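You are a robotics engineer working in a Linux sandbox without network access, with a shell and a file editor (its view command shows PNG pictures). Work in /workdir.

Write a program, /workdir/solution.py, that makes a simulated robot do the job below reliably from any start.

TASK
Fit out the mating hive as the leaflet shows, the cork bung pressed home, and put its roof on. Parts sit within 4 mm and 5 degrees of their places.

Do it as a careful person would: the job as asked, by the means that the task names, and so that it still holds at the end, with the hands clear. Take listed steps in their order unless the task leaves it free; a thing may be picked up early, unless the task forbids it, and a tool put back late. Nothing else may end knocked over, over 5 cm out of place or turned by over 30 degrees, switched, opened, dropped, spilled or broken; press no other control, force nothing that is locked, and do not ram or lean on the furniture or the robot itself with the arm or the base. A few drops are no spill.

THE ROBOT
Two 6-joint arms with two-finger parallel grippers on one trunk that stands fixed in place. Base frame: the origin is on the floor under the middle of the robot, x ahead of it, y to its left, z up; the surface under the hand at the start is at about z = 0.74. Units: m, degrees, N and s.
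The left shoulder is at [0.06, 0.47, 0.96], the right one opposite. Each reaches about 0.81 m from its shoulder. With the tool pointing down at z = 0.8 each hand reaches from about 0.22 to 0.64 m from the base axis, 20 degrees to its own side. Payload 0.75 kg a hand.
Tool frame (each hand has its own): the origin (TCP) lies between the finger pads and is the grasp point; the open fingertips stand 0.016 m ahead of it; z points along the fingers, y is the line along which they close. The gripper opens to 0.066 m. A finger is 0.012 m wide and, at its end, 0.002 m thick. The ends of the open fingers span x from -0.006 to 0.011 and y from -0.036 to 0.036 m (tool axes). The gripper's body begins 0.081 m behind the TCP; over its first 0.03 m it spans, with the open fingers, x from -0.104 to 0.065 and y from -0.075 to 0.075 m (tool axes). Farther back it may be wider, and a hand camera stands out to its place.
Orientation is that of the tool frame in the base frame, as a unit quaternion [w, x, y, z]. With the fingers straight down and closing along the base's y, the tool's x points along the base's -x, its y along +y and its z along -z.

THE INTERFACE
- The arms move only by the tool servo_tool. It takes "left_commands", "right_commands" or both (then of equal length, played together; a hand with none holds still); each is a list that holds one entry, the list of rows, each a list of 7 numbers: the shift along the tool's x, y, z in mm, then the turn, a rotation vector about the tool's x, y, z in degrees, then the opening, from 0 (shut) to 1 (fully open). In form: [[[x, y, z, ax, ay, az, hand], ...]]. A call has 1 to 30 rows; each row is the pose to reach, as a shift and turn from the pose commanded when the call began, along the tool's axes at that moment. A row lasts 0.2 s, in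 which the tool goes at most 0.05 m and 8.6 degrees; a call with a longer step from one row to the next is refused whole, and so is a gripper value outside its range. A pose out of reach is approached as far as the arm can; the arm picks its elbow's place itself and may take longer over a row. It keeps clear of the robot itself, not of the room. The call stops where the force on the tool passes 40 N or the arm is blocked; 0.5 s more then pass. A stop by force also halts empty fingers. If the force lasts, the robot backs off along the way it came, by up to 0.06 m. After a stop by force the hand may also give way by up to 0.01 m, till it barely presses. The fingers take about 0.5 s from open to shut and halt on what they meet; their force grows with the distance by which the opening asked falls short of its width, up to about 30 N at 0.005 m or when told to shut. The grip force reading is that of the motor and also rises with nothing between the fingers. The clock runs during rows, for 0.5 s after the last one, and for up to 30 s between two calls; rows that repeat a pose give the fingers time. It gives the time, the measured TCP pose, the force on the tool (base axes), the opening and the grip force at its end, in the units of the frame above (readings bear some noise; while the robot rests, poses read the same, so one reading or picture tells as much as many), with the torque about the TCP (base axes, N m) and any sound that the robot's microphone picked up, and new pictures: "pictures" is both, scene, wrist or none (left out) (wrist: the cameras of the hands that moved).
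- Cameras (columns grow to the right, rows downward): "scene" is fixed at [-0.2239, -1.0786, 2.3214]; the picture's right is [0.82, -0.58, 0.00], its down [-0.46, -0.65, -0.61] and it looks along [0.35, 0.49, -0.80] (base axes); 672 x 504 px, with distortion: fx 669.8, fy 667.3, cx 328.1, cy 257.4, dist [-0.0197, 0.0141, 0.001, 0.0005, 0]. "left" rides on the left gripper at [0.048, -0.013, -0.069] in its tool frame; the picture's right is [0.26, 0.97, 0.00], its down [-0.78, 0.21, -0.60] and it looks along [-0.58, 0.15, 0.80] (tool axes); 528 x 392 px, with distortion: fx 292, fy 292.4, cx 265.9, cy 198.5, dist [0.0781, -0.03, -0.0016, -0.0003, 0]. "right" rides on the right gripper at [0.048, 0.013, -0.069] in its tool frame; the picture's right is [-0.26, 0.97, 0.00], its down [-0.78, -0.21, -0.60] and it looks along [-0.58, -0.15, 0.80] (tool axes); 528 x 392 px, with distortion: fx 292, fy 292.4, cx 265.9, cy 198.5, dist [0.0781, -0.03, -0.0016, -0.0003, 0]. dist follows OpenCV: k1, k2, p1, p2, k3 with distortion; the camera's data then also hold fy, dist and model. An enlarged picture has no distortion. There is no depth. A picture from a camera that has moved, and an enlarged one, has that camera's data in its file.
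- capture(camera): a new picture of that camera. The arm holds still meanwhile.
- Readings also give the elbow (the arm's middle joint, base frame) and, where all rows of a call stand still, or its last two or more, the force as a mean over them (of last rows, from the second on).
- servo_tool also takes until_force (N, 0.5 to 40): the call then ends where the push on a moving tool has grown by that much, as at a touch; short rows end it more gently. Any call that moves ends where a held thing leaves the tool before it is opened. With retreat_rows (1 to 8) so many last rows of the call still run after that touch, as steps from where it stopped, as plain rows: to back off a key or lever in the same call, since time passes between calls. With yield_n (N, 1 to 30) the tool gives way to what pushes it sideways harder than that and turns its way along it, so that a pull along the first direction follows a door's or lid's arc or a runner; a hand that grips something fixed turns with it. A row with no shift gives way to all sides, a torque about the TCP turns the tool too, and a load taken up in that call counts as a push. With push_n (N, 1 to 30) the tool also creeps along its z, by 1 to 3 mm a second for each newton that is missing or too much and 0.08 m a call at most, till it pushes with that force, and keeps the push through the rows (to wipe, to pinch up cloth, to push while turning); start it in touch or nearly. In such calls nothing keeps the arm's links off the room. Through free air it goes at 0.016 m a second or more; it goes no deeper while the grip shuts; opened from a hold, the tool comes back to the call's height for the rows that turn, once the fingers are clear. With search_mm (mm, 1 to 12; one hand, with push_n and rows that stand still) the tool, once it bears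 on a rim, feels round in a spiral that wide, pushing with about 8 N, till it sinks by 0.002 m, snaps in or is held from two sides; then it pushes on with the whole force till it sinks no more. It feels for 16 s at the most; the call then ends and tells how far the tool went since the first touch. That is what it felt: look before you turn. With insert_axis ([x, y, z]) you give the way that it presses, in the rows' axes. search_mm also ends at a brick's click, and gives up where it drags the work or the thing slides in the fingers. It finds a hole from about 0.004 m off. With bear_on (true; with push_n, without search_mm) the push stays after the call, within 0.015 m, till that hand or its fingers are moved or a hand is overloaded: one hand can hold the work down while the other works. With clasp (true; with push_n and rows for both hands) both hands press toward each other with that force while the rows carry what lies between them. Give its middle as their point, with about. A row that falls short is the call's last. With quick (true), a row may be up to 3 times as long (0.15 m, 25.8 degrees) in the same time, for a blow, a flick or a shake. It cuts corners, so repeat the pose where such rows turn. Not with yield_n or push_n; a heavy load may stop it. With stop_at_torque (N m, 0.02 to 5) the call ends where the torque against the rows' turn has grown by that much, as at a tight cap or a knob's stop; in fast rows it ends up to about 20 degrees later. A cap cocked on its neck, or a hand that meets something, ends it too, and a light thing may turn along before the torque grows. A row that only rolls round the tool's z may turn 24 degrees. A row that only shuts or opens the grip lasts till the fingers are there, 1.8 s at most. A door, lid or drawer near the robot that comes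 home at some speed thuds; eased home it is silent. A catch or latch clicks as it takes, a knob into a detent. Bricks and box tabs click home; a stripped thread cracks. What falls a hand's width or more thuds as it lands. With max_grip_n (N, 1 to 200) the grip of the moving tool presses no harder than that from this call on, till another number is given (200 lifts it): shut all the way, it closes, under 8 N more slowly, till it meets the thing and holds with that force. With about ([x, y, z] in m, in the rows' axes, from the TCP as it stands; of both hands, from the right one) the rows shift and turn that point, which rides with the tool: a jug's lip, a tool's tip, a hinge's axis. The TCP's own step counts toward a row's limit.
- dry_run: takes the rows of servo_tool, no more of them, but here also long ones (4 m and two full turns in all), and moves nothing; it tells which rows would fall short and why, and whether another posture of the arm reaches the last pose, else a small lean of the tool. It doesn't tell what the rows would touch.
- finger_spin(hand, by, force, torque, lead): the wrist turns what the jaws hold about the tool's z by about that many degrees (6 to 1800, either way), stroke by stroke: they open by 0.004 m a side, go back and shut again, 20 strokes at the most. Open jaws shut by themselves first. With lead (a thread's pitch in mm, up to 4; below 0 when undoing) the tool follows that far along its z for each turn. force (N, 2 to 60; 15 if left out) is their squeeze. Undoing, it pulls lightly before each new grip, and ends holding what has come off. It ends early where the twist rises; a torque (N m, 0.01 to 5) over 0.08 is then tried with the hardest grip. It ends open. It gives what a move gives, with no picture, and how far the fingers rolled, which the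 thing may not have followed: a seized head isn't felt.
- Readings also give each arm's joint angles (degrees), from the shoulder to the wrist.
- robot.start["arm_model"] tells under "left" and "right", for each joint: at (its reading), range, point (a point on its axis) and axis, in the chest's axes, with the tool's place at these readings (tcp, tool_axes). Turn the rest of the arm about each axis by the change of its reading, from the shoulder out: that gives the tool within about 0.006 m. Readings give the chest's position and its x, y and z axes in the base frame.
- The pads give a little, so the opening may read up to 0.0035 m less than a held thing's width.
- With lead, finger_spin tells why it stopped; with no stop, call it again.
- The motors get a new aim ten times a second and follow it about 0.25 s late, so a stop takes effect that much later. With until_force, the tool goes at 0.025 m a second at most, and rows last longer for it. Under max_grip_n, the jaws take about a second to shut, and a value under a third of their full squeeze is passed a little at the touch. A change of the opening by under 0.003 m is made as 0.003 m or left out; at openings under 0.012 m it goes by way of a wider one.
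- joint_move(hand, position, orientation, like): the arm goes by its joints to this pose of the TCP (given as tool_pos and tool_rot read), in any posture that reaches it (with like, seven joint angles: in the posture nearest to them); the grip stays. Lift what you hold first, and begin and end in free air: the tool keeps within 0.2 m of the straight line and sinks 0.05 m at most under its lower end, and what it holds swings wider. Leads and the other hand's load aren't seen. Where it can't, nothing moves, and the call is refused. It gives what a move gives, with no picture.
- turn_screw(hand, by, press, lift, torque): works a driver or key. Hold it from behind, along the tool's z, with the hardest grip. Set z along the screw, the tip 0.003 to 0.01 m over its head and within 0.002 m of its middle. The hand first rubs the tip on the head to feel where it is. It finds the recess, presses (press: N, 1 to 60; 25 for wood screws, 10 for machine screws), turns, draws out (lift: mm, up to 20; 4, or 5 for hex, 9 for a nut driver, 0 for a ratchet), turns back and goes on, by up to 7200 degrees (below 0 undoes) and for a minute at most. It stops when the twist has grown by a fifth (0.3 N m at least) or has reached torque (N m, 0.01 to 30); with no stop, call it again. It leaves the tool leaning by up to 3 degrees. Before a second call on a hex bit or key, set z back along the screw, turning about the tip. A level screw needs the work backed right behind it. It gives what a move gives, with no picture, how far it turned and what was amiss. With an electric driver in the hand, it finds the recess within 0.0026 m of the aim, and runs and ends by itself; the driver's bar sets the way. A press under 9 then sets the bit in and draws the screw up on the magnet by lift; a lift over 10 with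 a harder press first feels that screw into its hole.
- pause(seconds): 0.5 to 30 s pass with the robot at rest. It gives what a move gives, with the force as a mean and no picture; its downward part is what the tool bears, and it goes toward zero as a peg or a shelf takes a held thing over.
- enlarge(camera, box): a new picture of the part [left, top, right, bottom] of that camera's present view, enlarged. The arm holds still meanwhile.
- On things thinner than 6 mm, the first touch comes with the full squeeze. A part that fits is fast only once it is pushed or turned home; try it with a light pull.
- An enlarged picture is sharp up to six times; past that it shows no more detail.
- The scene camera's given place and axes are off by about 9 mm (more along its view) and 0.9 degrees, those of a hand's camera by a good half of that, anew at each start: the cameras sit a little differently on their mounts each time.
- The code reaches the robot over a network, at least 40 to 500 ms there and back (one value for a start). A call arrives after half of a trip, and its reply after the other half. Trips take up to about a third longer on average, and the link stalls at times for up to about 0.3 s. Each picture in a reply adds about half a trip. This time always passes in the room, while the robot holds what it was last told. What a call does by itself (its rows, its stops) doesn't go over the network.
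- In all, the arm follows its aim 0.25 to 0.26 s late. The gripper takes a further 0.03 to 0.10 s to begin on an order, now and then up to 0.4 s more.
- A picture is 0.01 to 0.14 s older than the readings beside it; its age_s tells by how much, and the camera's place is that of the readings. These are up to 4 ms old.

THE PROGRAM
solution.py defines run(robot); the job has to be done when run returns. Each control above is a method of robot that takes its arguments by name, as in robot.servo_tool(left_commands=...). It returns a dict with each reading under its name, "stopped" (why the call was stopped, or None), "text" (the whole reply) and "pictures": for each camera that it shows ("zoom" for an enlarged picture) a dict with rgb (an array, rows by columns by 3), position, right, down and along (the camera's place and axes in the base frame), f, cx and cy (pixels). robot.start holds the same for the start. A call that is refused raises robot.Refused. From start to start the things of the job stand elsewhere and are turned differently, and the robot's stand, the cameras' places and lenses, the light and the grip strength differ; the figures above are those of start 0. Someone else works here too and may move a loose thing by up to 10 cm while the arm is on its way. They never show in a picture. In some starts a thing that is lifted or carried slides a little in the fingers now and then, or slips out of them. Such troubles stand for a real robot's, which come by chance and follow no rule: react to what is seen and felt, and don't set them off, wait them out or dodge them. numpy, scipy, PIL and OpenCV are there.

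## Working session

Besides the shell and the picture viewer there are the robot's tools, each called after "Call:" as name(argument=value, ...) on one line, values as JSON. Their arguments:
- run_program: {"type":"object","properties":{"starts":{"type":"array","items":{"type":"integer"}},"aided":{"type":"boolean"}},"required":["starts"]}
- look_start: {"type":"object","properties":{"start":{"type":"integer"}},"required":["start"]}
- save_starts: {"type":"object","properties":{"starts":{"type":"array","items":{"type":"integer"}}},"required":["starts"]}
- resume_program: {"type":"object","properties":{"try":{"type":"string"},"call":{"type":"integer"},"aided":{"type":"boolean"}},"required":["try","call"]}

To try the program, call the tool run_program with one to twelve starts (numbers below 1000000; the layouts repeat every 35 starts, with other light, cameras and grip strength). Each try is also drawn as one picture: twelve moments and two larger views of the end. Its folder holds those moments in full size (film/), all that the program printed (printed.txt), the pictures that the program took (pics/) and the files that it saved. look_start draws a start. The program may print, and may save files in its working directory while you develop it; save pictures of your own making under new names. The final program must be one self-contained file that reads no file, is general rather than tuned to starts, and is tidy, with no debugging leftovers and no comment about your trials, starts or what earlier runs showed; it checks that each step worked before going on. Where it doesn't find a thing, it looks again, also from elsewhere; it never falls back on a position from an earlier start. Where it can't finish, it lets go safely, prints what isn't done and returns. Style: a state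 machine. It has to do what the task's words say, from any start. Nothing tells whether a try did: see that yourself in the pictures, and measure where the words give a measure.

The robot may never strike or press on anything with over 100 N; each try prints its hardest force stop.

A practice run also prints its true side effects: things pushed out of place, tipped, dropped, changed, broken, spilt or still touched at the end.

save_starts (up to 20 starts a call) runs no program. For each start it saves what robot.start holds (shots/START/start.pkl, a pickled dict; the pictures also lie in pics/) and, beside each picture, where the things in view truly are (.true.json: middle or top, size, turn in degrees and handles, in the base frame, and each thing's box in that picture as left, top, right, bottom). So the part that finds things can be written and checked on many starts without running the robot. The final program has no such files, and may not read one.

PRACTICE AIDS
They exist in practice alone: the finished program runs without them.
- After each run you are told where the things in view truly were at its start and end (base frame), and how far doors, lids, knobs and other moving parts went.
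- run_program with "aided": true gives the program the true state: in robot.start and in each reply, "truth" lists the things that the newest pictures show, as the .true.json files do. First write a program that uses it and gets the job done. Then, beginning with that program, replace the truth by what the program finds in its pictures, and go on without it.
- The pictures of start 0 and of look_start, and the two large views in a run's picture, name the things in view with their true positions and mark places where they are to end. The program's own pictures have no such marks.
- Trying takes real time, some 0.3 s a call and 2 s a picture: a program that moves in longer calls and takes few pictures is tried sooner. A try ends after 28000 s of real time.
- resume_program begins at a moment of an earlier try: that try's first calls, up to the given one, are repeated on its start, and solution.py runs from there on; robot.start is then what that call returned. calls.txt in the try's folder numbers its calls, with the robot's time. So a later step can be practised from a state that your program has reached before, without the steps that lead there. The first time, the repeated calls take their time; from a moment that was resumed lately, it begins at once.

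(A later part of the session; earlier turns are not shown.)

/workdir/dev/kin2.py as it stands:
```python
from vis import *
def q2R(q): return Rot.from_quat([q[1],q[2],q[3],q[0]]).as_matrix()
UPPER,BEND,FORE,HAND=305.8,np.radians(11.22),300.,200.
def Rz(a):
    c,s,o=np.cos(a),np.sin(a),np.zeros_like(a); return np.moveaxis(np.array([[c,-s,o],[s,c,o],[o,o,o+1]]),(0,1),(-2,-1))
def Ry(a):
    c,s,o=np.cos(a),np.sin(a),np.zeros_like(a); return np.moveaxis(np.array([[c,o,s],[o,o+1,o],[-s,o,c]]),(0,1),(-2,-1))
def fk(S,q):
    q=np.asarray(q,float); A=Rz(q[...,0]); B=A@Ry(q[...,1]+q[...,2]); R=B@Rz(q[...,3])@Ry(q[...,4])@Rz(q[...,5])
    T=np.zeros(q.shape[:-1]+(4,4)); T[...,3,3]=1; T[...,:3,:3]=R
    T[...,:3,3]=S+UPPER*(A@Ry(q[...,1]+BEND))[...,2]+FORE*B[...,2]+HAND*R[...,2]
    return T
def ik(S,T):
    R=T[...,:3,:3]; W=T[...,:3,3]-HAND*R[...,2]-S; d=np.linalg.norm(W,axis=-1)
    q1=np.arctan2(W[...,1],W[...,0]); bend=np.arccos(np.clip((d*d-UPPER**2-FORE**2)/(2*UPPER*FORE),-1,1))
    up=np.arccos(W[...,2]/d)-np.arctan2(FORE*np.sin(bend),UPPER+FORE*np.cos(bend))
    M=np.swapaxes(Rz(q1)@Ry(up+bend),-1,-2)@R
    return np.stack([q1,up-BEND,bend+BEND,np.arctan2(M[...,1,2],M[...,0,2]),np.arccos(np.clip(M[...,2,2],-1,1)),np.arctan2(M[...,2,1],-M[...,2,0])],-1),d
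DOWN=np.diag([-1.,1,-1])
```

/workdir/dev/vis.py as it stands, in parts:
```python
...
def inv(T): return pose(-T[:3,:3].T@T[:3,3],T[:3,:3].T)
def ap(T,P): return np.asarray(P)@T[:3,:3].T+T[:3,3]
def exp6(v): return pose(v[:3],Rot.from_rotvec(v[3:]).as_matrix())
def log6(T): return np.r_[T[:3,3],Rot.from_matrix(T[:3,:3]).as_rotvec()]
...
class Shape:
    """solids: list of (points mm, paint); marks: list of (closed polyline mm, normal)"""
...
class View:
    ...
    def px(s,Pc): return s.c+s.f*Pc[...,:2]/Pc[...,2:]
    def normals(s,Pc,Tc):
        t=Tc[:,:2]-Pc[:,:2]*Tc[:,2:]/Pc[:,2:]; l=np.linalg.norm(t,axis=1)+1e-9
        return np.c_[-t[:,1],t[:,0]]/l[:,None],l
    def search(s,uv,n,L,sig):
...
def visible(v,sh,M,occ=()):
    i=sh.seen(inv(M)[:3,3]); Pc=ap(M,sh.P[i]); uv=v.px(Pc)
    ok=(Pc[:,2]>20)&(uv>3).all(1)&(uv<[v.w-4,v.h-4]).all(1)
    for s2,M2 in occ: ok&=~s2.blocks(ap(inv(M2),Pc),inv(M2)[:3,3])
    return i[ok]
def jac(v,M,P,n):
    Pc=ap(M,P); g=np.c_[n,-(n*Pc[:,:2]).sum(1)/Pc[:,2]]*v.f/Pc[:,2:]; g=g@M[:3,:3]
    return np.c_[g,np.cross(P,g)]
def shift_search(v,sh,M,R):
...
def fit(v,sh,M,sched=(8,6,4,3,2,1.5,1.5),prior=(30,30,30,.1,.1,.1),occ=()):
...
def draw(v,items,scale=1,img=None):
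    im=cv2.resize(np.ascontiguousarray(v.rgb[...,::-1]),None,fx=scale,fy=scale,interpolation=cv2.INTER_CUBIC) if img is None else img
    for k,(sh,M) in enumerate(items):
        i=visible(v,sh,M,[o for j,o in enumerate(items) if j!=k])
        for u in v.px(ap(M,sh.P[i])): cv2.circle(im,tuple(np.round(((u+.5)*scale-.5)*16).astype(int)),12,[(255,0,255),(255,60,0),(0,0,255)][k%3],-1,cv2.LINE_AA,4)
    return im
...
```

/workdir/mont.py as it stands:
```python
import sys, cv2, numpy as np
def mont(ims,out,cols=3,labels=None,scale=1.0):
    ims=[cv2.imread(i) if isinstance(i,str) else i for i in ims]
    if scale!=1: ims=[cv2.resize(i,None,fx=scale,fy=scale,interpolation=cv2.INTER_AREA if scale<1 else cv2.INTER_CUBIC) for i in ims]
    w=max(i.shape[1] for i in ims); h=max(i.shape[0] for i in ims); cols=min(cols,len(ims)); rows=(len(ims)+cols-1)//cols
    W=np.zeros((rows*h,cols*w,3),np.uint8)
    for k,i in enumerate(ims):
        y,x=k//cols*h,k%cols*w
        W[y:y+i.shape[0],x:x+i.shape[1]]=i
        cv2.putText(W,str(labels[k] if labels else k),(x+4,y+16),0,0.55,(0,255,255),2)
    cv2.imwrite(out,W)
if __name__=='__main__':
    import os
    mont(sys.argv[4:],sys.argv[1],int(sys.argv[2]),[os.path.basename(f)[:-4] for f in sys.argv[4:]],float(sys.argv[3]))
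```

View /workdir/pics/a.png

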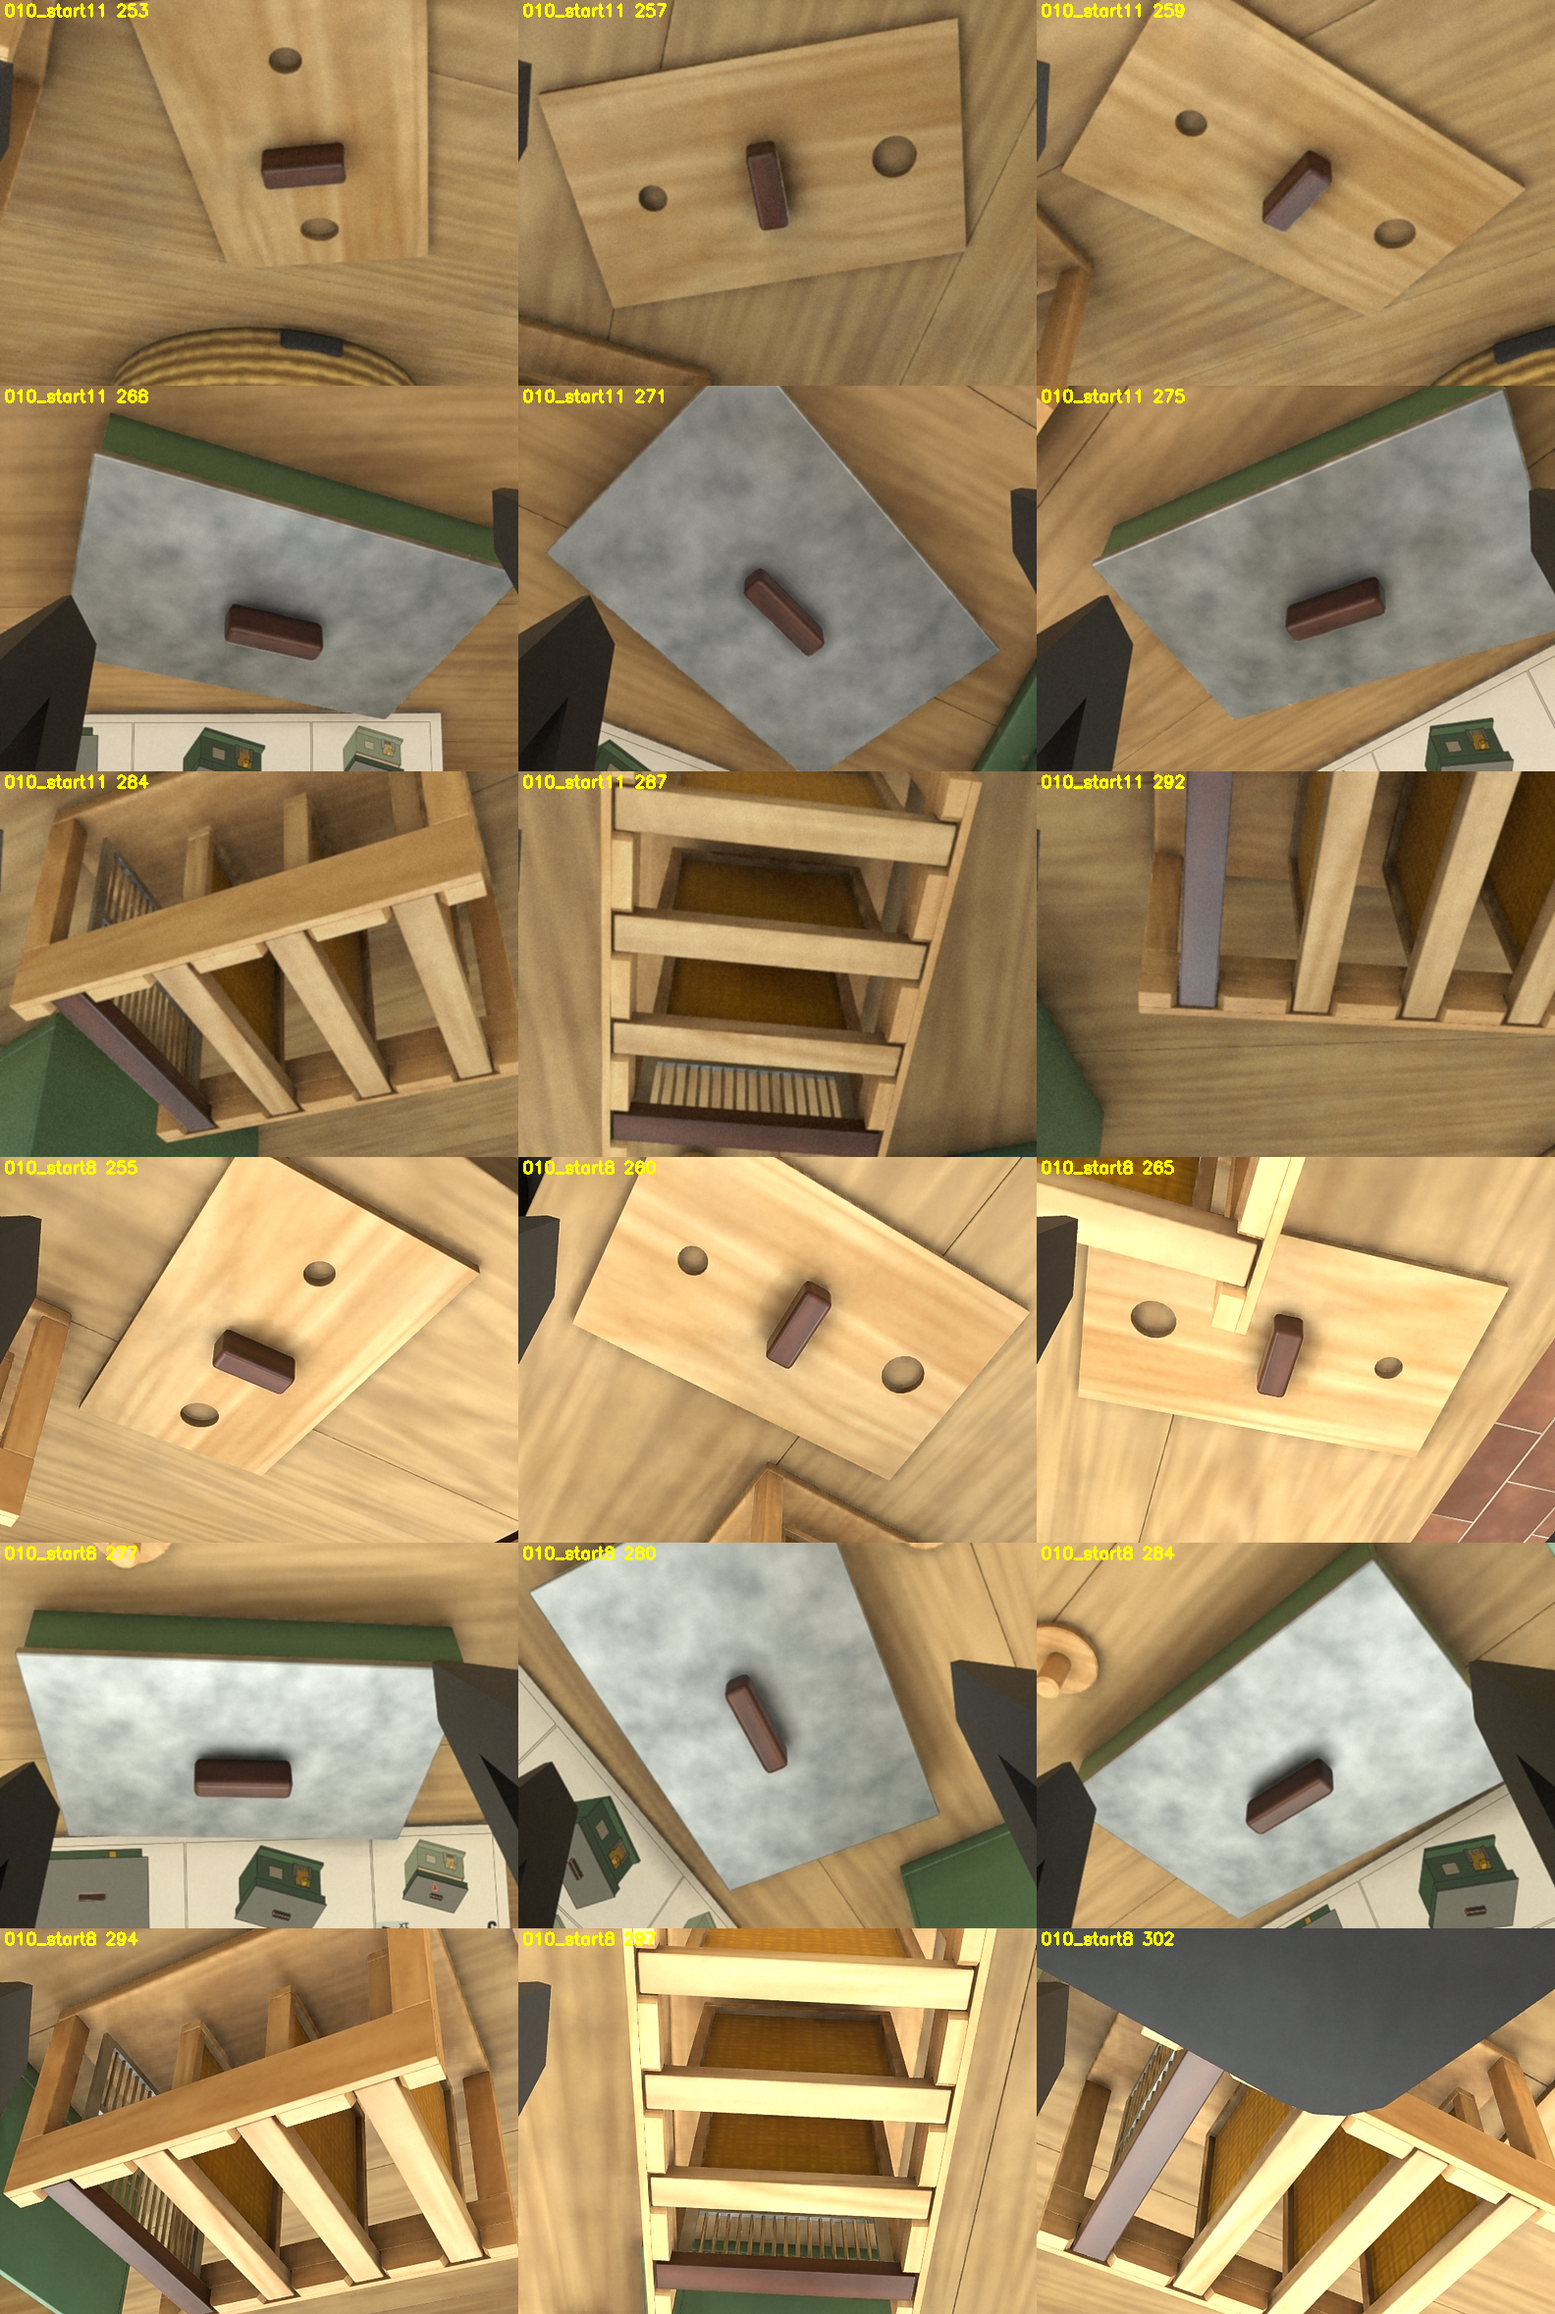

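```bash
cd /workdir/dev && cat > c6.py <<'E'
import pickle,numpy as np
from kin2 import *
import cv2
np.set_printoptions(precision=2,suppress=True,linewidth=160)
W=np.full((4*260,6*260,3),255,np.uint8)
for a,(k,s) in enumerate([(8,'left'),(8,'right'),(11,'left'),(11,'right')]):
    L=[e for e in pickle.load(open(f'../runs/010_start{k}/log.pkl','rb')) if e['kind']=='go' and e['side']==s]
    for j in range(6):
        ox,oy=j*260+130,a*260+130
        for g in range(-3,4):
            cv2.line(W,(ox+g*40,oy-125),(ox+g*40,oy+125),(200,200,200) if g else (0,0,0)); cv2.line(W,(ox-125,oy+g*40),(ox+125,oy+g*40),(200,200,200) if g else (0,0,0))
        sc=[3,1,1,3,2,3][j]
        for e in L:
            x=np.degrees(e['qc'][j]-e['q0'][j])*sc; y=np.degrees(e['qc'][j]-e['q'][j])*sc
            col={'big':(255,0,0),'small':(0,0,255),'hold':(0,160,0),'j':(255,0,255),'':(0,0,0)}[e['tag']]
            cv2.circle(W,(int(ox+np.clip(x,-6,6)*20),int(oy-y*40)),2,col,-1)
cv2.imwrite('../pics/a.png',W)
E
python3 c6.py
```

```text
(no output)
```

View /workdir/pics/a.png

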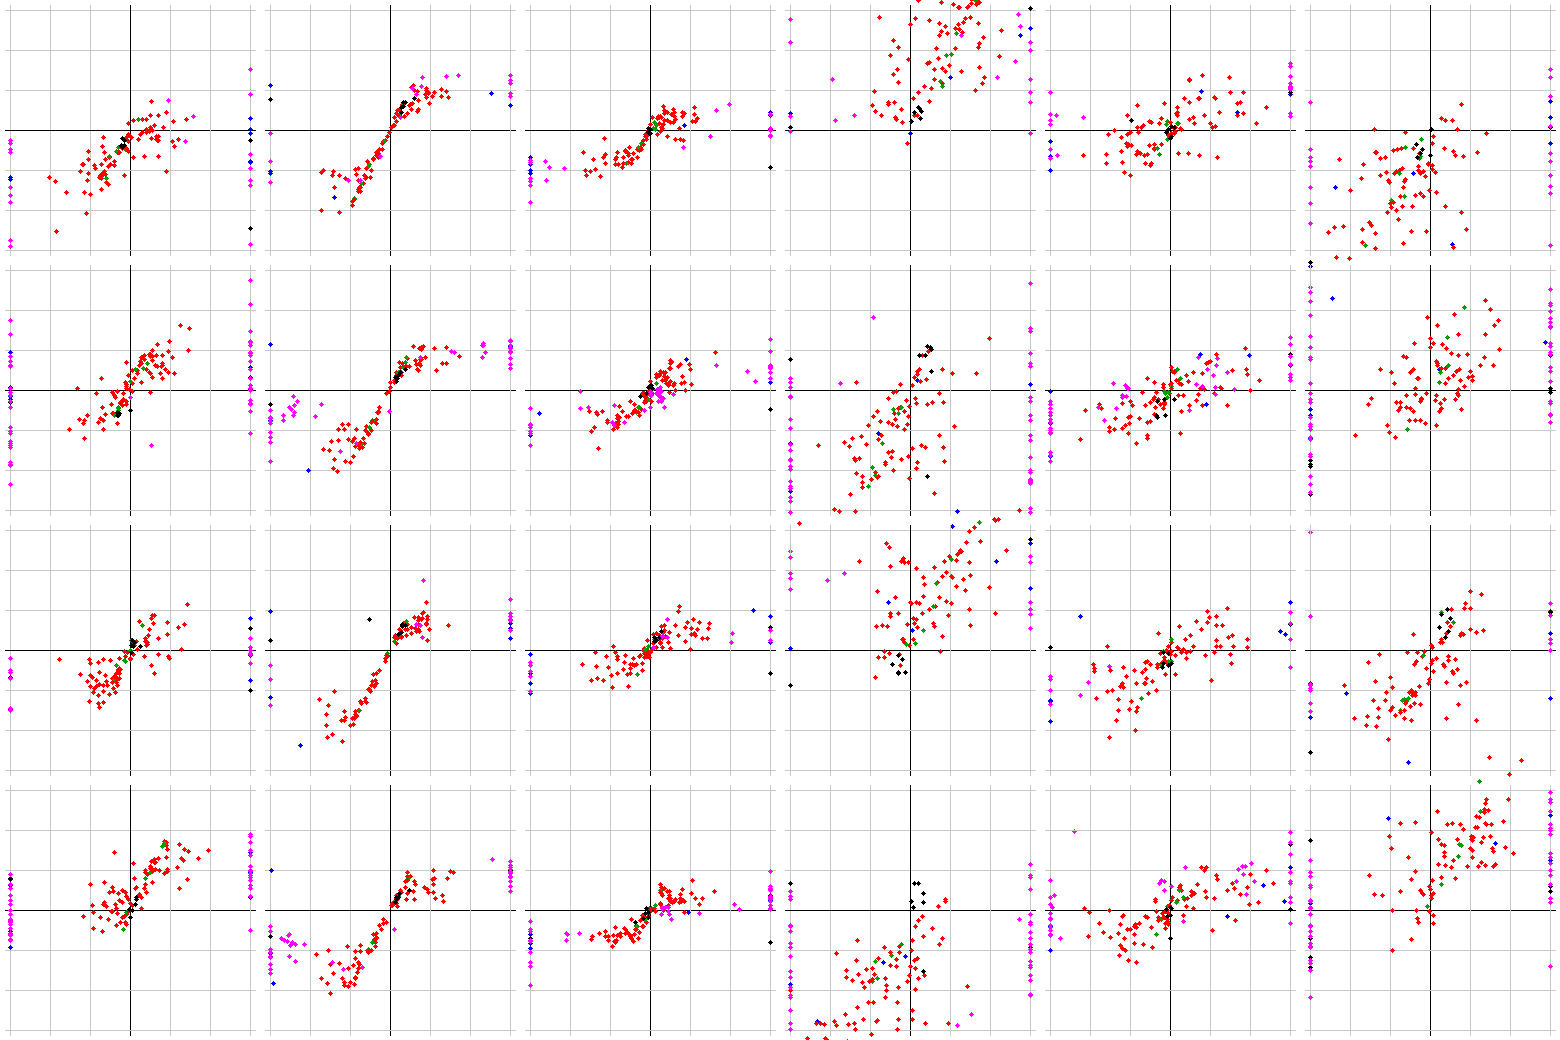

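```bash
cd /workdir/dev && cat > c6.py <<'E'
import pickle,numpy as np
from kin2 import *
import cv2
from scipy.optimize import least_squares
np.set_printoptions(precision=2,suppress=True,linewidth=160)
W=np.full((4*260,6*260,3),255,np.uint8)
SS={'left':np.array([60,470,960.]),'right':np.array([60,-470,960.])}
for a,(k,s) in enumerate([(8,'left'),(8,'right'),(11,'left'),(11,'right')]):
    L=[e for e in pickle.load(open(f'../runs/010_start{k}/log.pkl','rb')) if e['kind']=='go' and e['side']==s]
    S=SS[s]; C=fk(S,np.array([e['qc'] for e in L])); q=np.degrees([e['q'] for e in L]); q0=np.degrees([e['q0'] for e in L])
    use=np.array([e['tag']=='small' for e in L])
    def qc(x): return np.degrees(ik(S,exp6(np.r_[x[:3],x[3:6]/100])@C)[0])
    def res(x):
        c=qc(x); b=np.r_[0,x[6:8],0,x[8],0]; w=x[9:15]
        return (np.clip(c-q0,b-w,b+w)-(c-q))[use]
    r=least_squares(lambda x:res(x).ravel(),np.r_[np.zeros(9),.3,1.3,.8,.2,.4,.2],loss='soft_l1',f_scale=.1)
    print(k,s,r.x,res(r.x).std(0)); c=qc(r.x)
    for j in range(6):
        ox,oy=j*260+130,a*260+130
        for g in range(-3,4):
            cv2.line(W,(ox+g*40,oy-125),(ox+g*40,oy+125),(200,200,200) if g else (0,0,0)); cv2.line(W,(ox-125,oy+g*40),(ox+125,oy+g*40),(200,200,200) if g else (0,0,0))
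        sc=[3,1,1,3,2,3][j]
        for i,e in enumerate(L):
            x=(c-q0)[i,j]*sc; y=(c-q)[i,j]*sc
            col={'big':(255,0,0),'small':(0,0,255),'hold':(0,160,0),'j':(255,0,255),'':(0,0,0)}[e['tag']]
            cv2.circle(W,(int(ox+np.clip(x,-6,6)*20),int(oy-y*40)),2,col,-1)
cv2.imwrite('../pics/a.png',W)
E
python3 c6.py
```

```text
8 left [ 12.77 -16.05   7.26  -1.62  -1.31  -0.08  -1.16  -0.46   0.14   0.17   1.09   0.5    0.16   0.22   0.08] [0.1  0.21 0.2  0.14 0.23 0.18]
8 right [15.06 13.11  6.33  1.23 -1.5  -0.05 -1.21 -0.61  0.19  0.21  1.06  0.52  0.13  0.2   0.1 ] [0.09 0.22 0.22 0.13 0.2  0.15]
11 left [ 15.59 -15.29   6.72  -1.42  -1.44  -0.03  -1.13  -0.69   0.15   0.2    1.15   0.41   0.14   0.28   0.17] [0.11 0.19 0.2  0.14 0.2  0.19]
11 right [11.16 14.84  8.13  1.54 -1.14  0.13 -1.22 -0.55  0.33  0.19  1.04  0.48  0.15  0.23  0.19] [0.1  0.21 0.16 0.17 0.18 0.19]
```

View /workdir/pics/a.png

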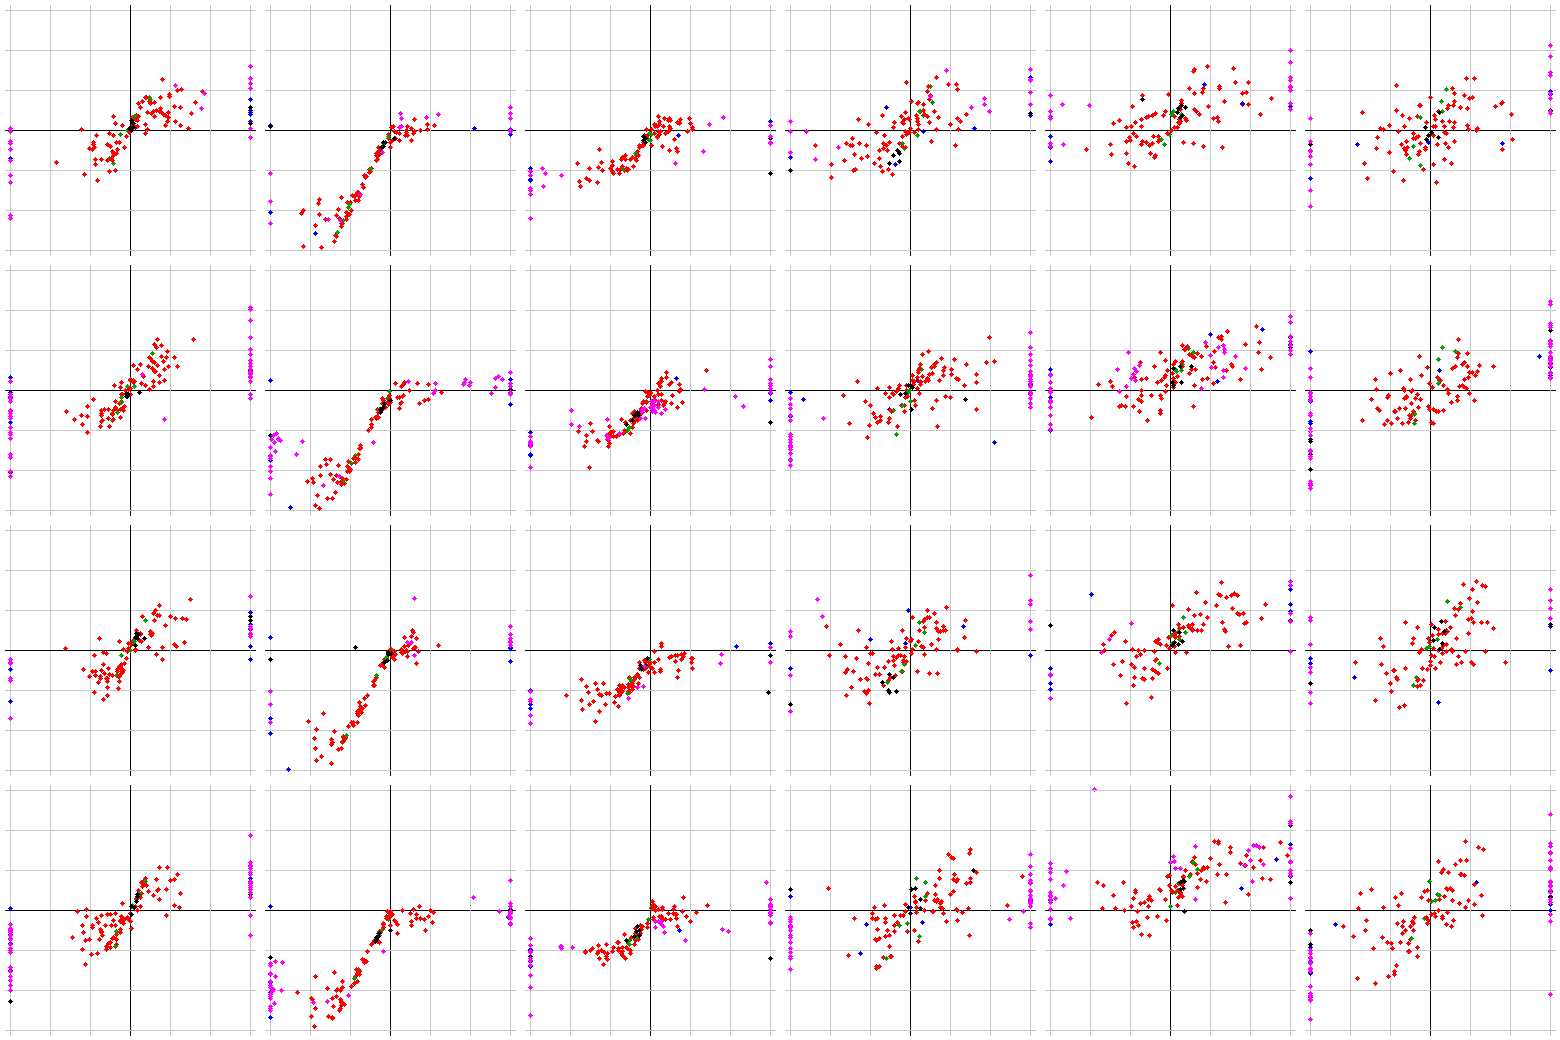

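```bash
cd /workdir/dev && cat > c7.py <<'E'
import pickle,numpy as np
from kin2 import *
np.set_printoptions(precision=2,suppress=True,linewidth=200)
SS={'left':np.array([60,470,960.]),'right':np.array([60,-470,960.])}
k,s=8,'right'
L=[e for e in pickle.load(open(f'../runs/010_start{k}/log.pkl','rb')) if e['kind']=='go' and e['side']==s]
S=SS[s]; C=fk(S,np.array([e['qc'] for e in L])); q=np.degrees([e['q'] for e in L]); q0=np.degrees([e['q0'] for e in L])
x=np.array([15.06,13.11,6.33,1.23,-1.5,-0.05]); c=np.degrees(ik(S,exp6(np.r_[x[:3],x[3:6]/100])@C)[0])
qr=np.array([e['r'][s+'_joint angles'] for e in L]); print(qr[0],q[0]); 
qr=qr[:,[0,1,3,4,5,6]] if qr.shape[1]==7 else qr
print((qr-q).std(0),(qr-q).mean(0))
for i in range(14,44):
    e=L[i]; print(e['tag'][:2],e['n'],(c-q0)[i],(c-q)[i],(q-q0)[i],e['r'][s+'_wrist_force'],e['r'][s+'_wrist_torque'])
print(L[15]['r']['text'])
E
python3 c7.py
```

```text
[ 39.3  -0.1   0.  102.5  -0.1  78.4   9.4] [ 39.27  -0.12 102.48  -0.08  78.31   9.38]
[0.04 0.05 0.06 0.06 0.08 0.08] [-0.    0.01  0.04  0.01 -0.02 -0.05]
bi 5 [ -9.85  19.04 -22.21  -0.34   2.31   0.16] [-0.06  0.15 -1.63 -0.17  0.76  0.17] [ -9.78  18.89 -20.57  -0.17   1.55  -0.  ] [-13.5, -6.6, -5.6] [0.05, -0.31, 0.02]
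sm 1 [-0.2  -2.19 -0.74 -0.41 -0.88 -0.35] [-0.17 -2.24 -0.64 -0.03  0.15 -0.27] [-0.03  0.05 -0.1  -0.38 -1.03 -0.09] [10.4, 6.1, -0.4] [-0.07, 0.32, -0.01]
sm 2 [-0.13  0.62 -3.16 -0.71  0.31  0.46] [-0.04 -0.16 -1.13 -0.39  0.29  0.28] [-0.09  0.78 -2.03 -0.31  0.02  0.19] [-13.5, -8.1, -4.8] [0.16, -0.13, 0.01]
sm 3 [-0.16  0.04 -0.75  0.69  0.56 -0.4 ] [-0.11 -0.32 -0.68  0.17  0.42 -0.15] [-0.05  0.36 -0.07  0.53  0.14 -0.25] [-9.8, -4.2, -2.5] [0.01, -0.22, -0.01]
sm 2 [-0.48 -2.43  1.46  0.77  0.08  1.05] [-0.16 -2.38  0.13  0.1   0.14  0.2 ] [-0.31 -0.05  1.33  0.67 -0.06  0.86] [12.8, 8.2, 1.1] [-0.04, -0.16, 0.06]
sm 2 [-0.07 -2.02 -0.   -0.34  0.05 -0.5 ] [-0.   -2.04 -0.14  0.02  0.2  -0.15] [-0.07  0.02  0.14 -0.36 -0.15 -0.35] [13.9, 8.2, 2.6] [-0.08, 0.33, -0.02]
sm 3 [ 0.06 -2.35  0.02  0.5   1.09 -0.98] [ 0.08 -2.33 -0.09  0.08  0.34 -0.08] [-0.02 -0.02  0.11  0.42  0.75 -0.9 ] [11.3, 6.3, 0.1] [0.1, -0.32, -0.05]
sm 1 [ 0.54  0.65  0.73 -0.04  1.28 -0.4 ] [ 0.29  0.14 -0.32 -0.06  0.67 -0.05] [ 0.25  0.51  1.05  0.01  0.61 -0.34] [1.8, 1.4, 4.3] [0.21, -0.21, -0.04]
sm 2 [ 0.34 -3.86 -0.41 -0.61  0.65 -0.65] [ 0.27 -2.21 -0.48 -0.19  0.25  0.14] [ 0.07 -1.66  0.07 -0.42  0.4  -0.79] [13.5, 7.5, 2.6] [-0.06, 0.31, -0.06]
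sm 3 [0.59 0.56 0.77 0.12 0.53 0.47] [ 0.17  0.1  -0.49  0.1   0.45 -0.05] [0.42 0.46 1.26 0.02 0.08 0.52] [2.1, 0.6, 4.4] [-0.06, 0.04, 0.05]
sm 2 [ 0.19 -0.64 -3.56  0.17  0.18 -0.23] [ 0.06 -0.67 -1.05  0.05  0.17 -0.25] [ 0.13  0.03 -2.51  0.13  0.01  0.01] [-10.9, -5.6, -5.7] [-0.05, -0.1, 0.02]
sm 2 [ 0.37 -0.6   0.44 -0.35 -0.74 -0.27] [ 0.24 -0.56 -0.35 -0.24  0.34 -0.18] [ 0.13 -0.04  0.79 -0.11 -1.08 -0.09] [7.4, 3.2, 4.9] [-0.05, 0.32, -0.01]
sm 3 [-0.29 -0.03 -2.12 -0.07  2.25  0.67] [-0.2  -0.14 -1.23 -0.    0.59  0.15] [-0.09  0.11 -0.89 -0.06  1.66  0.52] [-13.0, -6.8, -5.2] [0.11, -0.35, 0.02]
ho 1 [-0.2  -0.14 -1.23 -0.    0.59  0.15] [-0.18 -0.22 -1.02 -0.    0.47  0.06] [-0.02  0.08 -0.2   0.    0.12  0.09] [-12.1, -6.3, -3.0] [0.09, -0.29, 0.04]
bi 5 [-10.12   6.33  -5.98  -2.84 -16.84   1.82] [-0.04 -0.36 -1.05 -0.22 -0.09  0.29] [-10.08   6.68  -4.94  -2.61 -16.75   1.54] [-14.5, -5.0, -2.2] [-0.01, 0.35, -0.05]
sm 1 [ 0.17 -2.88 -0.76  0.59  0.82 -0.63] [ 0.22 -2.71 -0.57 -0.06  0.13 -0.28] [-0.04 -0.17 -0.19  0.64  0.69 -0.36] [7.6, 2.5, -4.4] [0.0, 0.05, 0.0]
sm 2 [ 0.57 -3.65 -1.67  0.37  0.54  0.61] [ 0.24 -2.63 -1.16 -0.16  0.26  0.02] [ 0.32 -1.02 -0.5   0.53  0.28  0.59] [2.1, -0.1, -4.8] [-0.04, 0.11, 0.06]
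sm 3 [ 0.3  -2.41 -0.63  0.44 -0.71 -0.28] [ 0.2  -2.29 -0.61 -0.09 -0.01 -0.  ] [ 0.1  -0.12 -0.03  0.53 -0.7  -0.28] [7.0, 2.6, -1.7] [-0.2, 0.29, 0.0]
sm 2 [-0.46  1.93  0.58 -1.12 -1.8  -0.7 ] [-0.25 -0.25 -0.24 -0.05  0.07 -0.06] [-0.21  2.18  0.82 -1.07 -1.87 -0.64] [2.9, 1.7, 4.9] [-0.06, 0.32, -0.01]
sm 2 [-0.49 -0.11 -0.61 -0.06  0.79  0.46] [-0.3  -0.33 -0.75  0.04  0.42 -0.08] [-0.19  0.22  0.14 -0.1   0.36  0.54] [-8.2, -2.3, -0.3] [0.09, -0.26, -0.02]
sm 3 [-0.6  -0.72  1.62  0.68  1.22 -0.18] [-0.07 -0.69 -0.3  -0.06  0.65 -0.14] [-0.53 -0.03  1.92  0.74  0.57 -0.04] [5.4, 3.2, 3.6] [0.03, -0.3, -0.02]
sm 1 [ 0.23 -3.13  0.54  0.37 -0.24 -0.01] [ 0.12 -2.71  0.08  0.13 -0.25 -0.16] [ 0.11 -0.42  0.46  0.24  0.01  0.15] [17.5, 5.8, 0.7] [-0.16, 0.16, 0.03]
sm 2 [ 0.07 -2.74 -0.74  0.91 -0.79  0.29] [ 0.08 -2.57 -0.76  0.03 -0.12  0.01] [-0.   -0.17  0.02  0.87 -0.67  0.28] [4.8, 1.5, -4.2] [-0.21, 0.28, 0.05]
sm 3 [-0.11 -0.37 -2.58 -0.55  0.48  0.37] [-0.17 -0.34 -1.27  0.01  0.44 -0.1 ] [ 0.06 -0.03 -1.31 -0.56  0.04  0.47] [-14.8, -4.5, -4.6] [0.23, -0.27, 0.02]
sm 1 [ 0.12 -0.31  1.36  0.2   0.15 -0.31] [ 0.17 -0.26 -0.44  0.11  0.35 -0.01] [-0.05 -0.06  1.79  0.1  -0.2  -0.3 ] [5.1, 1.7, 4.4] [-0.14, 0.29, -0.02]
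sm 2 [ 0.58 -2.61 -3.03  0.31 -0.24 -0.26] [ 0.08 -2.32 -1.94  0.08  0.47 -0.2 ] [ 0.49 -0.3  -1.09  0.23 -0.71 -0.06] [0.2, -1.3, -5.3] [-0.03, 0.35, 0.0]
sm 3 [-0.8   1.71 -1.51 -0.29 -0.38  0.8 ] [-0.29 -0.26 -1.11 -0.03  0.29  0.16] [-0.51  1.97 -0.4  -0.26 -0.67  0.64] [-10.9, -3.7, -0.6] [0.0, 0.25, 0.0]
ho 1 [-0.29 -0.26 -1.11 -0.03  0.29  0.16] [-0.25 -0.36 -1.01 -0.02  0.29  0.08] [-0.04  0.1  -0.1  -0.01  0.    0.08] [-9.3, -3.2, 0.4] [0.01, 0.22, 0.0]
bi 4 [  4.3   -4.99   1.35  -1.78 -13.85  -6.67] [ 0.16 -2.94  0.28 -0.09 -0.51 -0.26] [  4.14  -2.05   1.06  -1.69 -13.34  -6.41] [12.9, 5.7, 0.1] [-0.19, 0.28, -0.03]
sm 1 [ 0.02 -0.92  1.    0.74  0.45  0.07] [-0.03 -0.88  0.14  0.25  0.54 -0.27] [ 0.05 -0.04  0.85  0.48 -0.1   0.34] [4.5, 1.5, 3.7] [0.01, -0.29, 0.06]
time_s: 21.7
left_tool_pos: [0.4398, 0.2516, 0.9751]
left_tool_rot: [-0.014, 0.178, 0.984, -0.001]
left_wrist_force: [10.5, -4.9, 2.0]
left_wrist_torque: [-0.09, -0.26, -0.01]
left_opening: 0.066
left_finger_force: 0.0
left_joint angles: [29.6, 17.7, 0.0, 82.4, 0.6, 81.4, 8.9]
left_elbow: [0.189, 0.3972, 1.228]
right_tool_pos: [0.4502, -0.2498, 0.9827]
right_tool_rot: [0.012, -0.176, 0.984, 0.004]
right_wrist_force: [10.4, 6.1, -0.4]
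right_wrist_torque: [-0.07, 0.32, -0.01]
right_opening: 0.066
right_finger_force: 0.0
right_joint angles: [29.4, 17.4, 0.0, 81.4, 0.0, 79.8, 9.1]
right_elbow: [0.188, -0.3978, 1.2281]
left joints allow a turn about the tool's z of: [180.0, -160.0]
right joints allow a turn about the tool's z of: [160.0, -180.0]
chest position: [0.0001, -0.0, 0.9601]
chest axes: [[1.0, 0.0, 0.0], [0.0, 1.0, 0.0], [0.0, 0.0, 1.0]]
```

```bash
cd /workdir
python3 - <<'E'
import pickle,cv2,numpy as np
from mont import mont
L=pickle.load(open('runs/010_start8/log.pkl','rb'))
ims=[]
for i in (199,207,217,200,218,223):
    im=L[i]['pic']['rgb'][...,::-1]; ims.append((255*(im/255.)**.55).astype(np.uint8))
mont(ims,'pics/a.png',3,None,1.0)
E
```

```text
(no output)
```

View /workdir/pics/a.png

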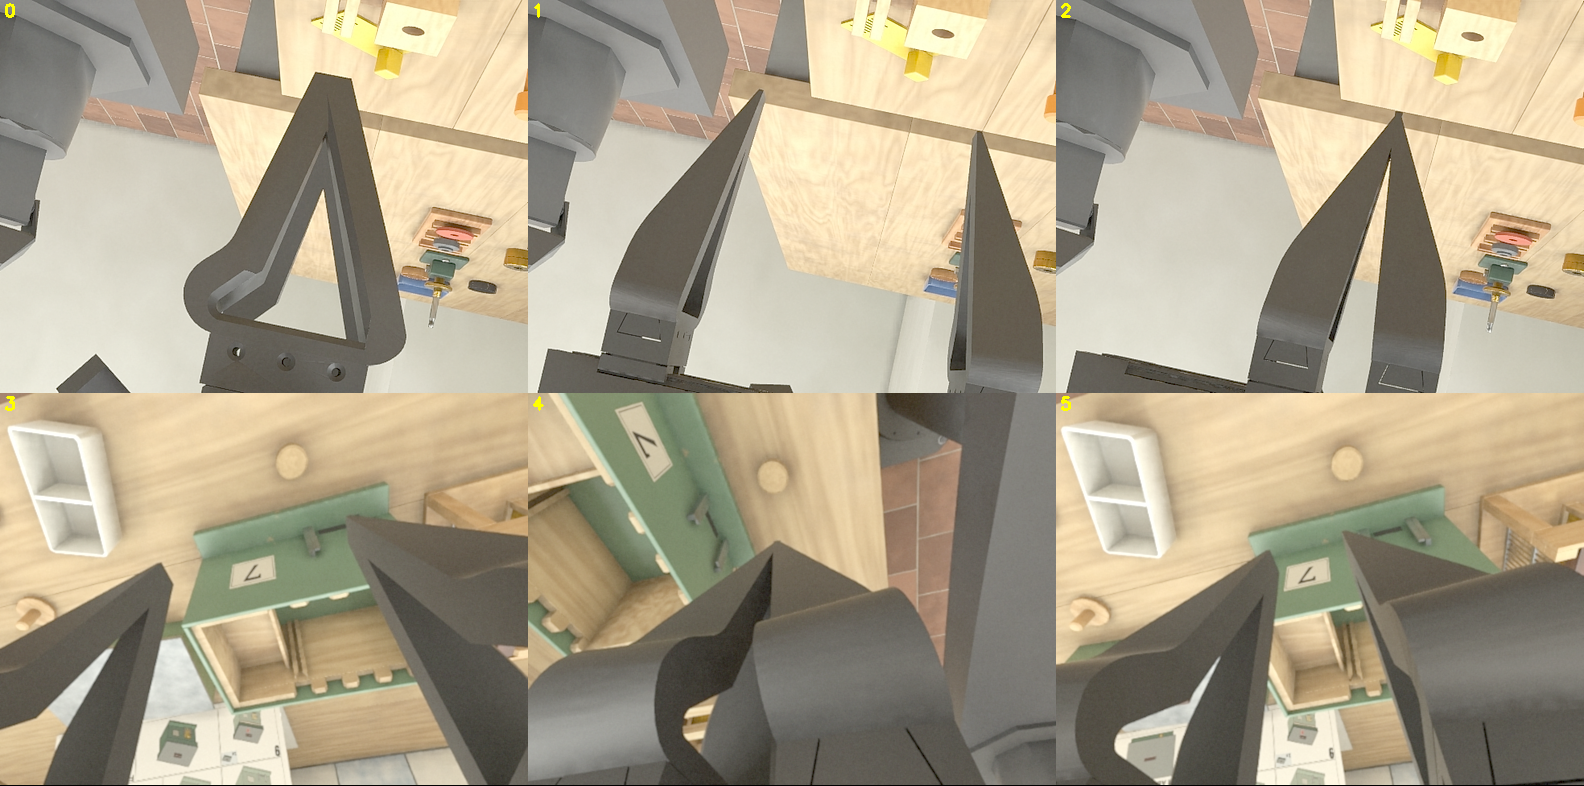

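```bash
cd /workdir/dev && cat >> vis.py <<'E'
def calib2(par,free,views,iters=6,sig=(4,3,2,2,1.5,1.5),reg=.3,quiet=False):
    """views: list of [View,M,builder,prior(6) or None,M0]; each view has its own builder"""
    for it in range(iters):
        A=[];D=[];W0=[]; nv=len(views); nf=len(free); s=sig[min(it,len(sig)-1)]; cache={}
        for m,(v,M,builder,*_) in enumerate(views):
            if builder not in cache:
                sh=Shape(*builder(par)); dV=[]
                for k in free:
                    p2=dict(par); p2[k]+=.01; so,ma=builder(p2)
                    dV.append((np.vstack([a for a,_ in so]+[a for a,_ in ma])-sh.V)/.01)
                cache[builder]=sh,np.array(dV).reshape(nf,len(sh.V),3)
            sh,dV=cache[builder]
            i=visible(v,sh,M); Pc=ap(M,sh.P[i]); n,l=v.normals(Pc,sh.T[i]@M[:3,:3].T)
            if len(i)==0: continue
            d,g=v.search(v.px(Pc),n,int(2*s+2),s); J=jac(v,M,sh.P[i],n); t=sh.t[i][None,:,None]
            Jp=((dV[:,sh.I[i]]*(1-t)+dV[:,sh.J[i]]*t)*J[None,:,:3]).sum(2).T
            a=np.zeros((len(i),nf+6*nv)); a[:,:nf]=Jp; a[:,nf+6*m:nf+6*m+6]=J
            A.append(a);D.append(d);W0.append(g/(g+.03)*l*sh.len[i]/10)
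        A=np.vstack(A);D=np.concatenate(D);W0=np.concatenate(W0); x=np.zeros(A.shape[1])
        Rd=np.concatenate([np.full(nf,reg)]+[1/np.array(w[3],float)**2 for w in views])
        e=np.concatenate([np.zeros(nf)]+[log6(inv(w[4])@w[1]) for w in views])
        for _ in range(6):
            r=D-A@x; w=W0/(1+(r/(s*.5))**2)**2; H=A.T@(A*w[:,None])+np.diag(Rd); x=np.linalg.solve(H,A.T@(w*D)-Rd*e)
        for k,dx in zip(free,x): par[k]+=dx
        for m in range(nv): views[m][1]=views[m][1]@exp6(x[nf+6*m:nf+6*m+6])
    sd=np.sqrt(np.diag(np.linalg.inv(H)))
    if not quiet: print(' '.join('%s=%.1f(%.1f)'%(k,par[k],e) for k,e in zip(free,sd)),'inl %.2f'%(W0[np.abs(r)<1].sum()/W0.sum()))
    return par
E
cat > c8.py <<'E'
import pickle,sys; sys.path.append('..')
from kin2 import *
from mont import mont
np.set_printoptions(precision=2,suppress=True,linewidth=200)
FG=dict(zt=16,a0=-3.5,a1=8.5,t0=2,i0=0,zm=-34,m0=-17,m1=21.5,om=20,im=4.5,zb=-56,b0=-23,b1=33,ob=25,ib=6.5,zc=-42,c1=29,zd=-66,d0=-18,d1=26)
def fing(w):
    def b(p):
        globals().update(p); S=[]
        ii=lambda z:i0+(im-i0)*(zt-z)/(zt-zm); oo=lambda z:om+(ob-om)*min(1,(zm-z)/(zm-zb))
        def sec(s,z,x0,x1,i,o): return np.array([(x,s*(w/2+y),z) for x in(x0,x1) for y in(i,o)],float)
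        for s in(-1,1):
            S.append((np.vstack([sec(s,zt,a0,a1,i0,t0),sec(s,zm,m0,m1,im,om)]),'f'))
            S.append((np.vstack([sec(s,zm,m0,m1,im,om),sec(s,zc,m0+(b0-m0)*(zm-zc)/(zm-zb),c1,ii(zc),oo(zc)),sec(s,zb,b0,b1,ii(zb),ob),sec(s,zd,d0,d1,ii(zd),ob)]),'f'))
        return S,[]
    return b
B={}
def bw(w): return B.setdefault(round(w,1),fing(round(w,1)))
views=[]
for k in (8,11):
    L=pickle.load(open(f'../runs/010_start{k}/log.pkl','rb'))
    for i,e in enumerate(L):
        if e['kind']=='go': r=e['r']
        elif e['tag'] in('grip','own'):
            v=View(e['pic']); M=inv(v.T)@e['T']['right']; w=r['right_opening']*1000; sh=Shape(*bw(w)(FG)); M0=M
            if e['tag']=='grip':
                M=shift_search(v,sh,M,90); M,q,_=fit(v,sh,M,prior=(10,10,10,.04,.04,.04)); pr=(10,10,10,.04,.04,.04)
            else: pr=(4,4,4,.01,.01,.01); M,q,_=fit(v,sh,M,sched=(20,15,10,8,6,4,3,2),prior=pr)
            print(k,i,e['tag'],w,q,log6(inv(M0)@M)*[1,1,1,57,57,57]); views.append([v,M,bw(w),pr,M0])
pickle.dump([[v,M,0,pr,M0] for v,M,b,pr,M0 in views],open('/tmp/v.pkl','wb'))
mont([draw(v,[(Shape(*b(FG)),M)]) for v,M,b,*_ in views[:14]],'../pics/a.png',4,None,.75)
E
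python3 c8.py
```

```text
8 198 grip 66.0 0.3726386621302821 [ 5.06 -2.73 10.64 -1.74  1.48  1.24]
8 199 grip 66.0 0.25721056045971863 [ 4.59  3.42  7.43 -0.18  1.78  1.4 ]
8 200 own 66.0 0.3194076408111155 [-1.31 -1.56 -0.1  -0.09  0.1  -0.26]
8 203 grip 66.0 0.5271164502012846 [ 3.74  4.93  9.06 -0.21  1.58  0.46]
8 206 grip 66.0 0.5179519644007405 [-7.62  6.78 11.27  0.08 -0.87  0.56]
8 207 grip 66.0 0.3987715037068363 [-3.17  6.4  11.83  0.06 -2.33  1.28]
8 210 grip 66.0 0.4077361187738851 [-8.53 -2.01  2.41  0.97 -0.27  0.37]
8 213 grip 66.0 0.4790893573715171 [ -2.12  -0.51 -14.25  -2.78   0.63  -0.02]
8 216 grip 0.0 0.5347337476325894 [-2.41  6.61 10.09  1.15 -0.16  2.52]
8 217 grip 0.0 0.40132484656289796 [-2.66  6.61  9.97  1.12 -1.19  2.49]
8 218 own 0.0 0.25466543387965507 [-2.87 -0.67  2.87 -0.07 -0.28 -0.1 ]
8 221 grip 26.1 0.43217391902188157 [ 9.33  8.39 21.68 -4.46  0.44  1.67]
8 222 grip 26.1 0.2516926124358501 [ 4.99 -0.62  9.62 -0.68  2.41  1.03]
8 223 own 26.1 0.5369796328802618 [-0.35 -3.1  -2.2   0.45  0.62 -0.16]
11 198 grip 65.9 0.5232185970364727 [-3.41 -1.49 -2.9   0.27  0.53 -0.68]
11 199 grip 65.9 0.4045960383304718 [  0.84  -3.98 -16.83   3.23   1.37   0.37]
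11 200 own 65.9 0.3995130946459591 [ 0.05  2.98 -4.44 -0.65  0.09  0.43]
11 203 grip 65.9 0.4269936717944926 [-2.62  0.16  4.1  -0.75  0.64  0.35]
11 206 grip 65.9 0.40664465109617054 [-5.6  -0.29  6.88 -0.73 -1.95  1.53]
11 207 grip 65.9 0.3849858857509927 [-4.09 -1.34  5.27  1.06 -1.03  4.09]
11 210 grip 65.9 0.3779766984840651 [  1.39   2.18 -18.78  -2.53   2.8    1.57]
11 213 grip 65.9 0.651800675537609 [-3.39 -2.92 17.85  3.9  -0.69  0.61]
11 216 grip 0.0 0.5977705934487112 [-4.63 -0.48 -4.74 -1.02  2.1   2.52]
11 217 grip 0.0 0.37833782106025293 [ 3.41 -0.46 -0.6   1.01  0.45 -0.14]
11 218 own 0.0 0.20835204700923574 [-0.86 -0.23  0.63  0.12 -0.15  0.13]
11 221 grip 26.0 0.5851611859429195 [ -7.32  -6.86 -36.4    6.58   1.3   -1.37]
11 222 grip 26.0 0.5834005073992259 [  4.1   -3.97 -26.74   5.42   1.9    1.21]
11 223 own 26.0 0.2898109289255775 [-2.34  3.63  2.22 -0.81  0.03  0.48]
```

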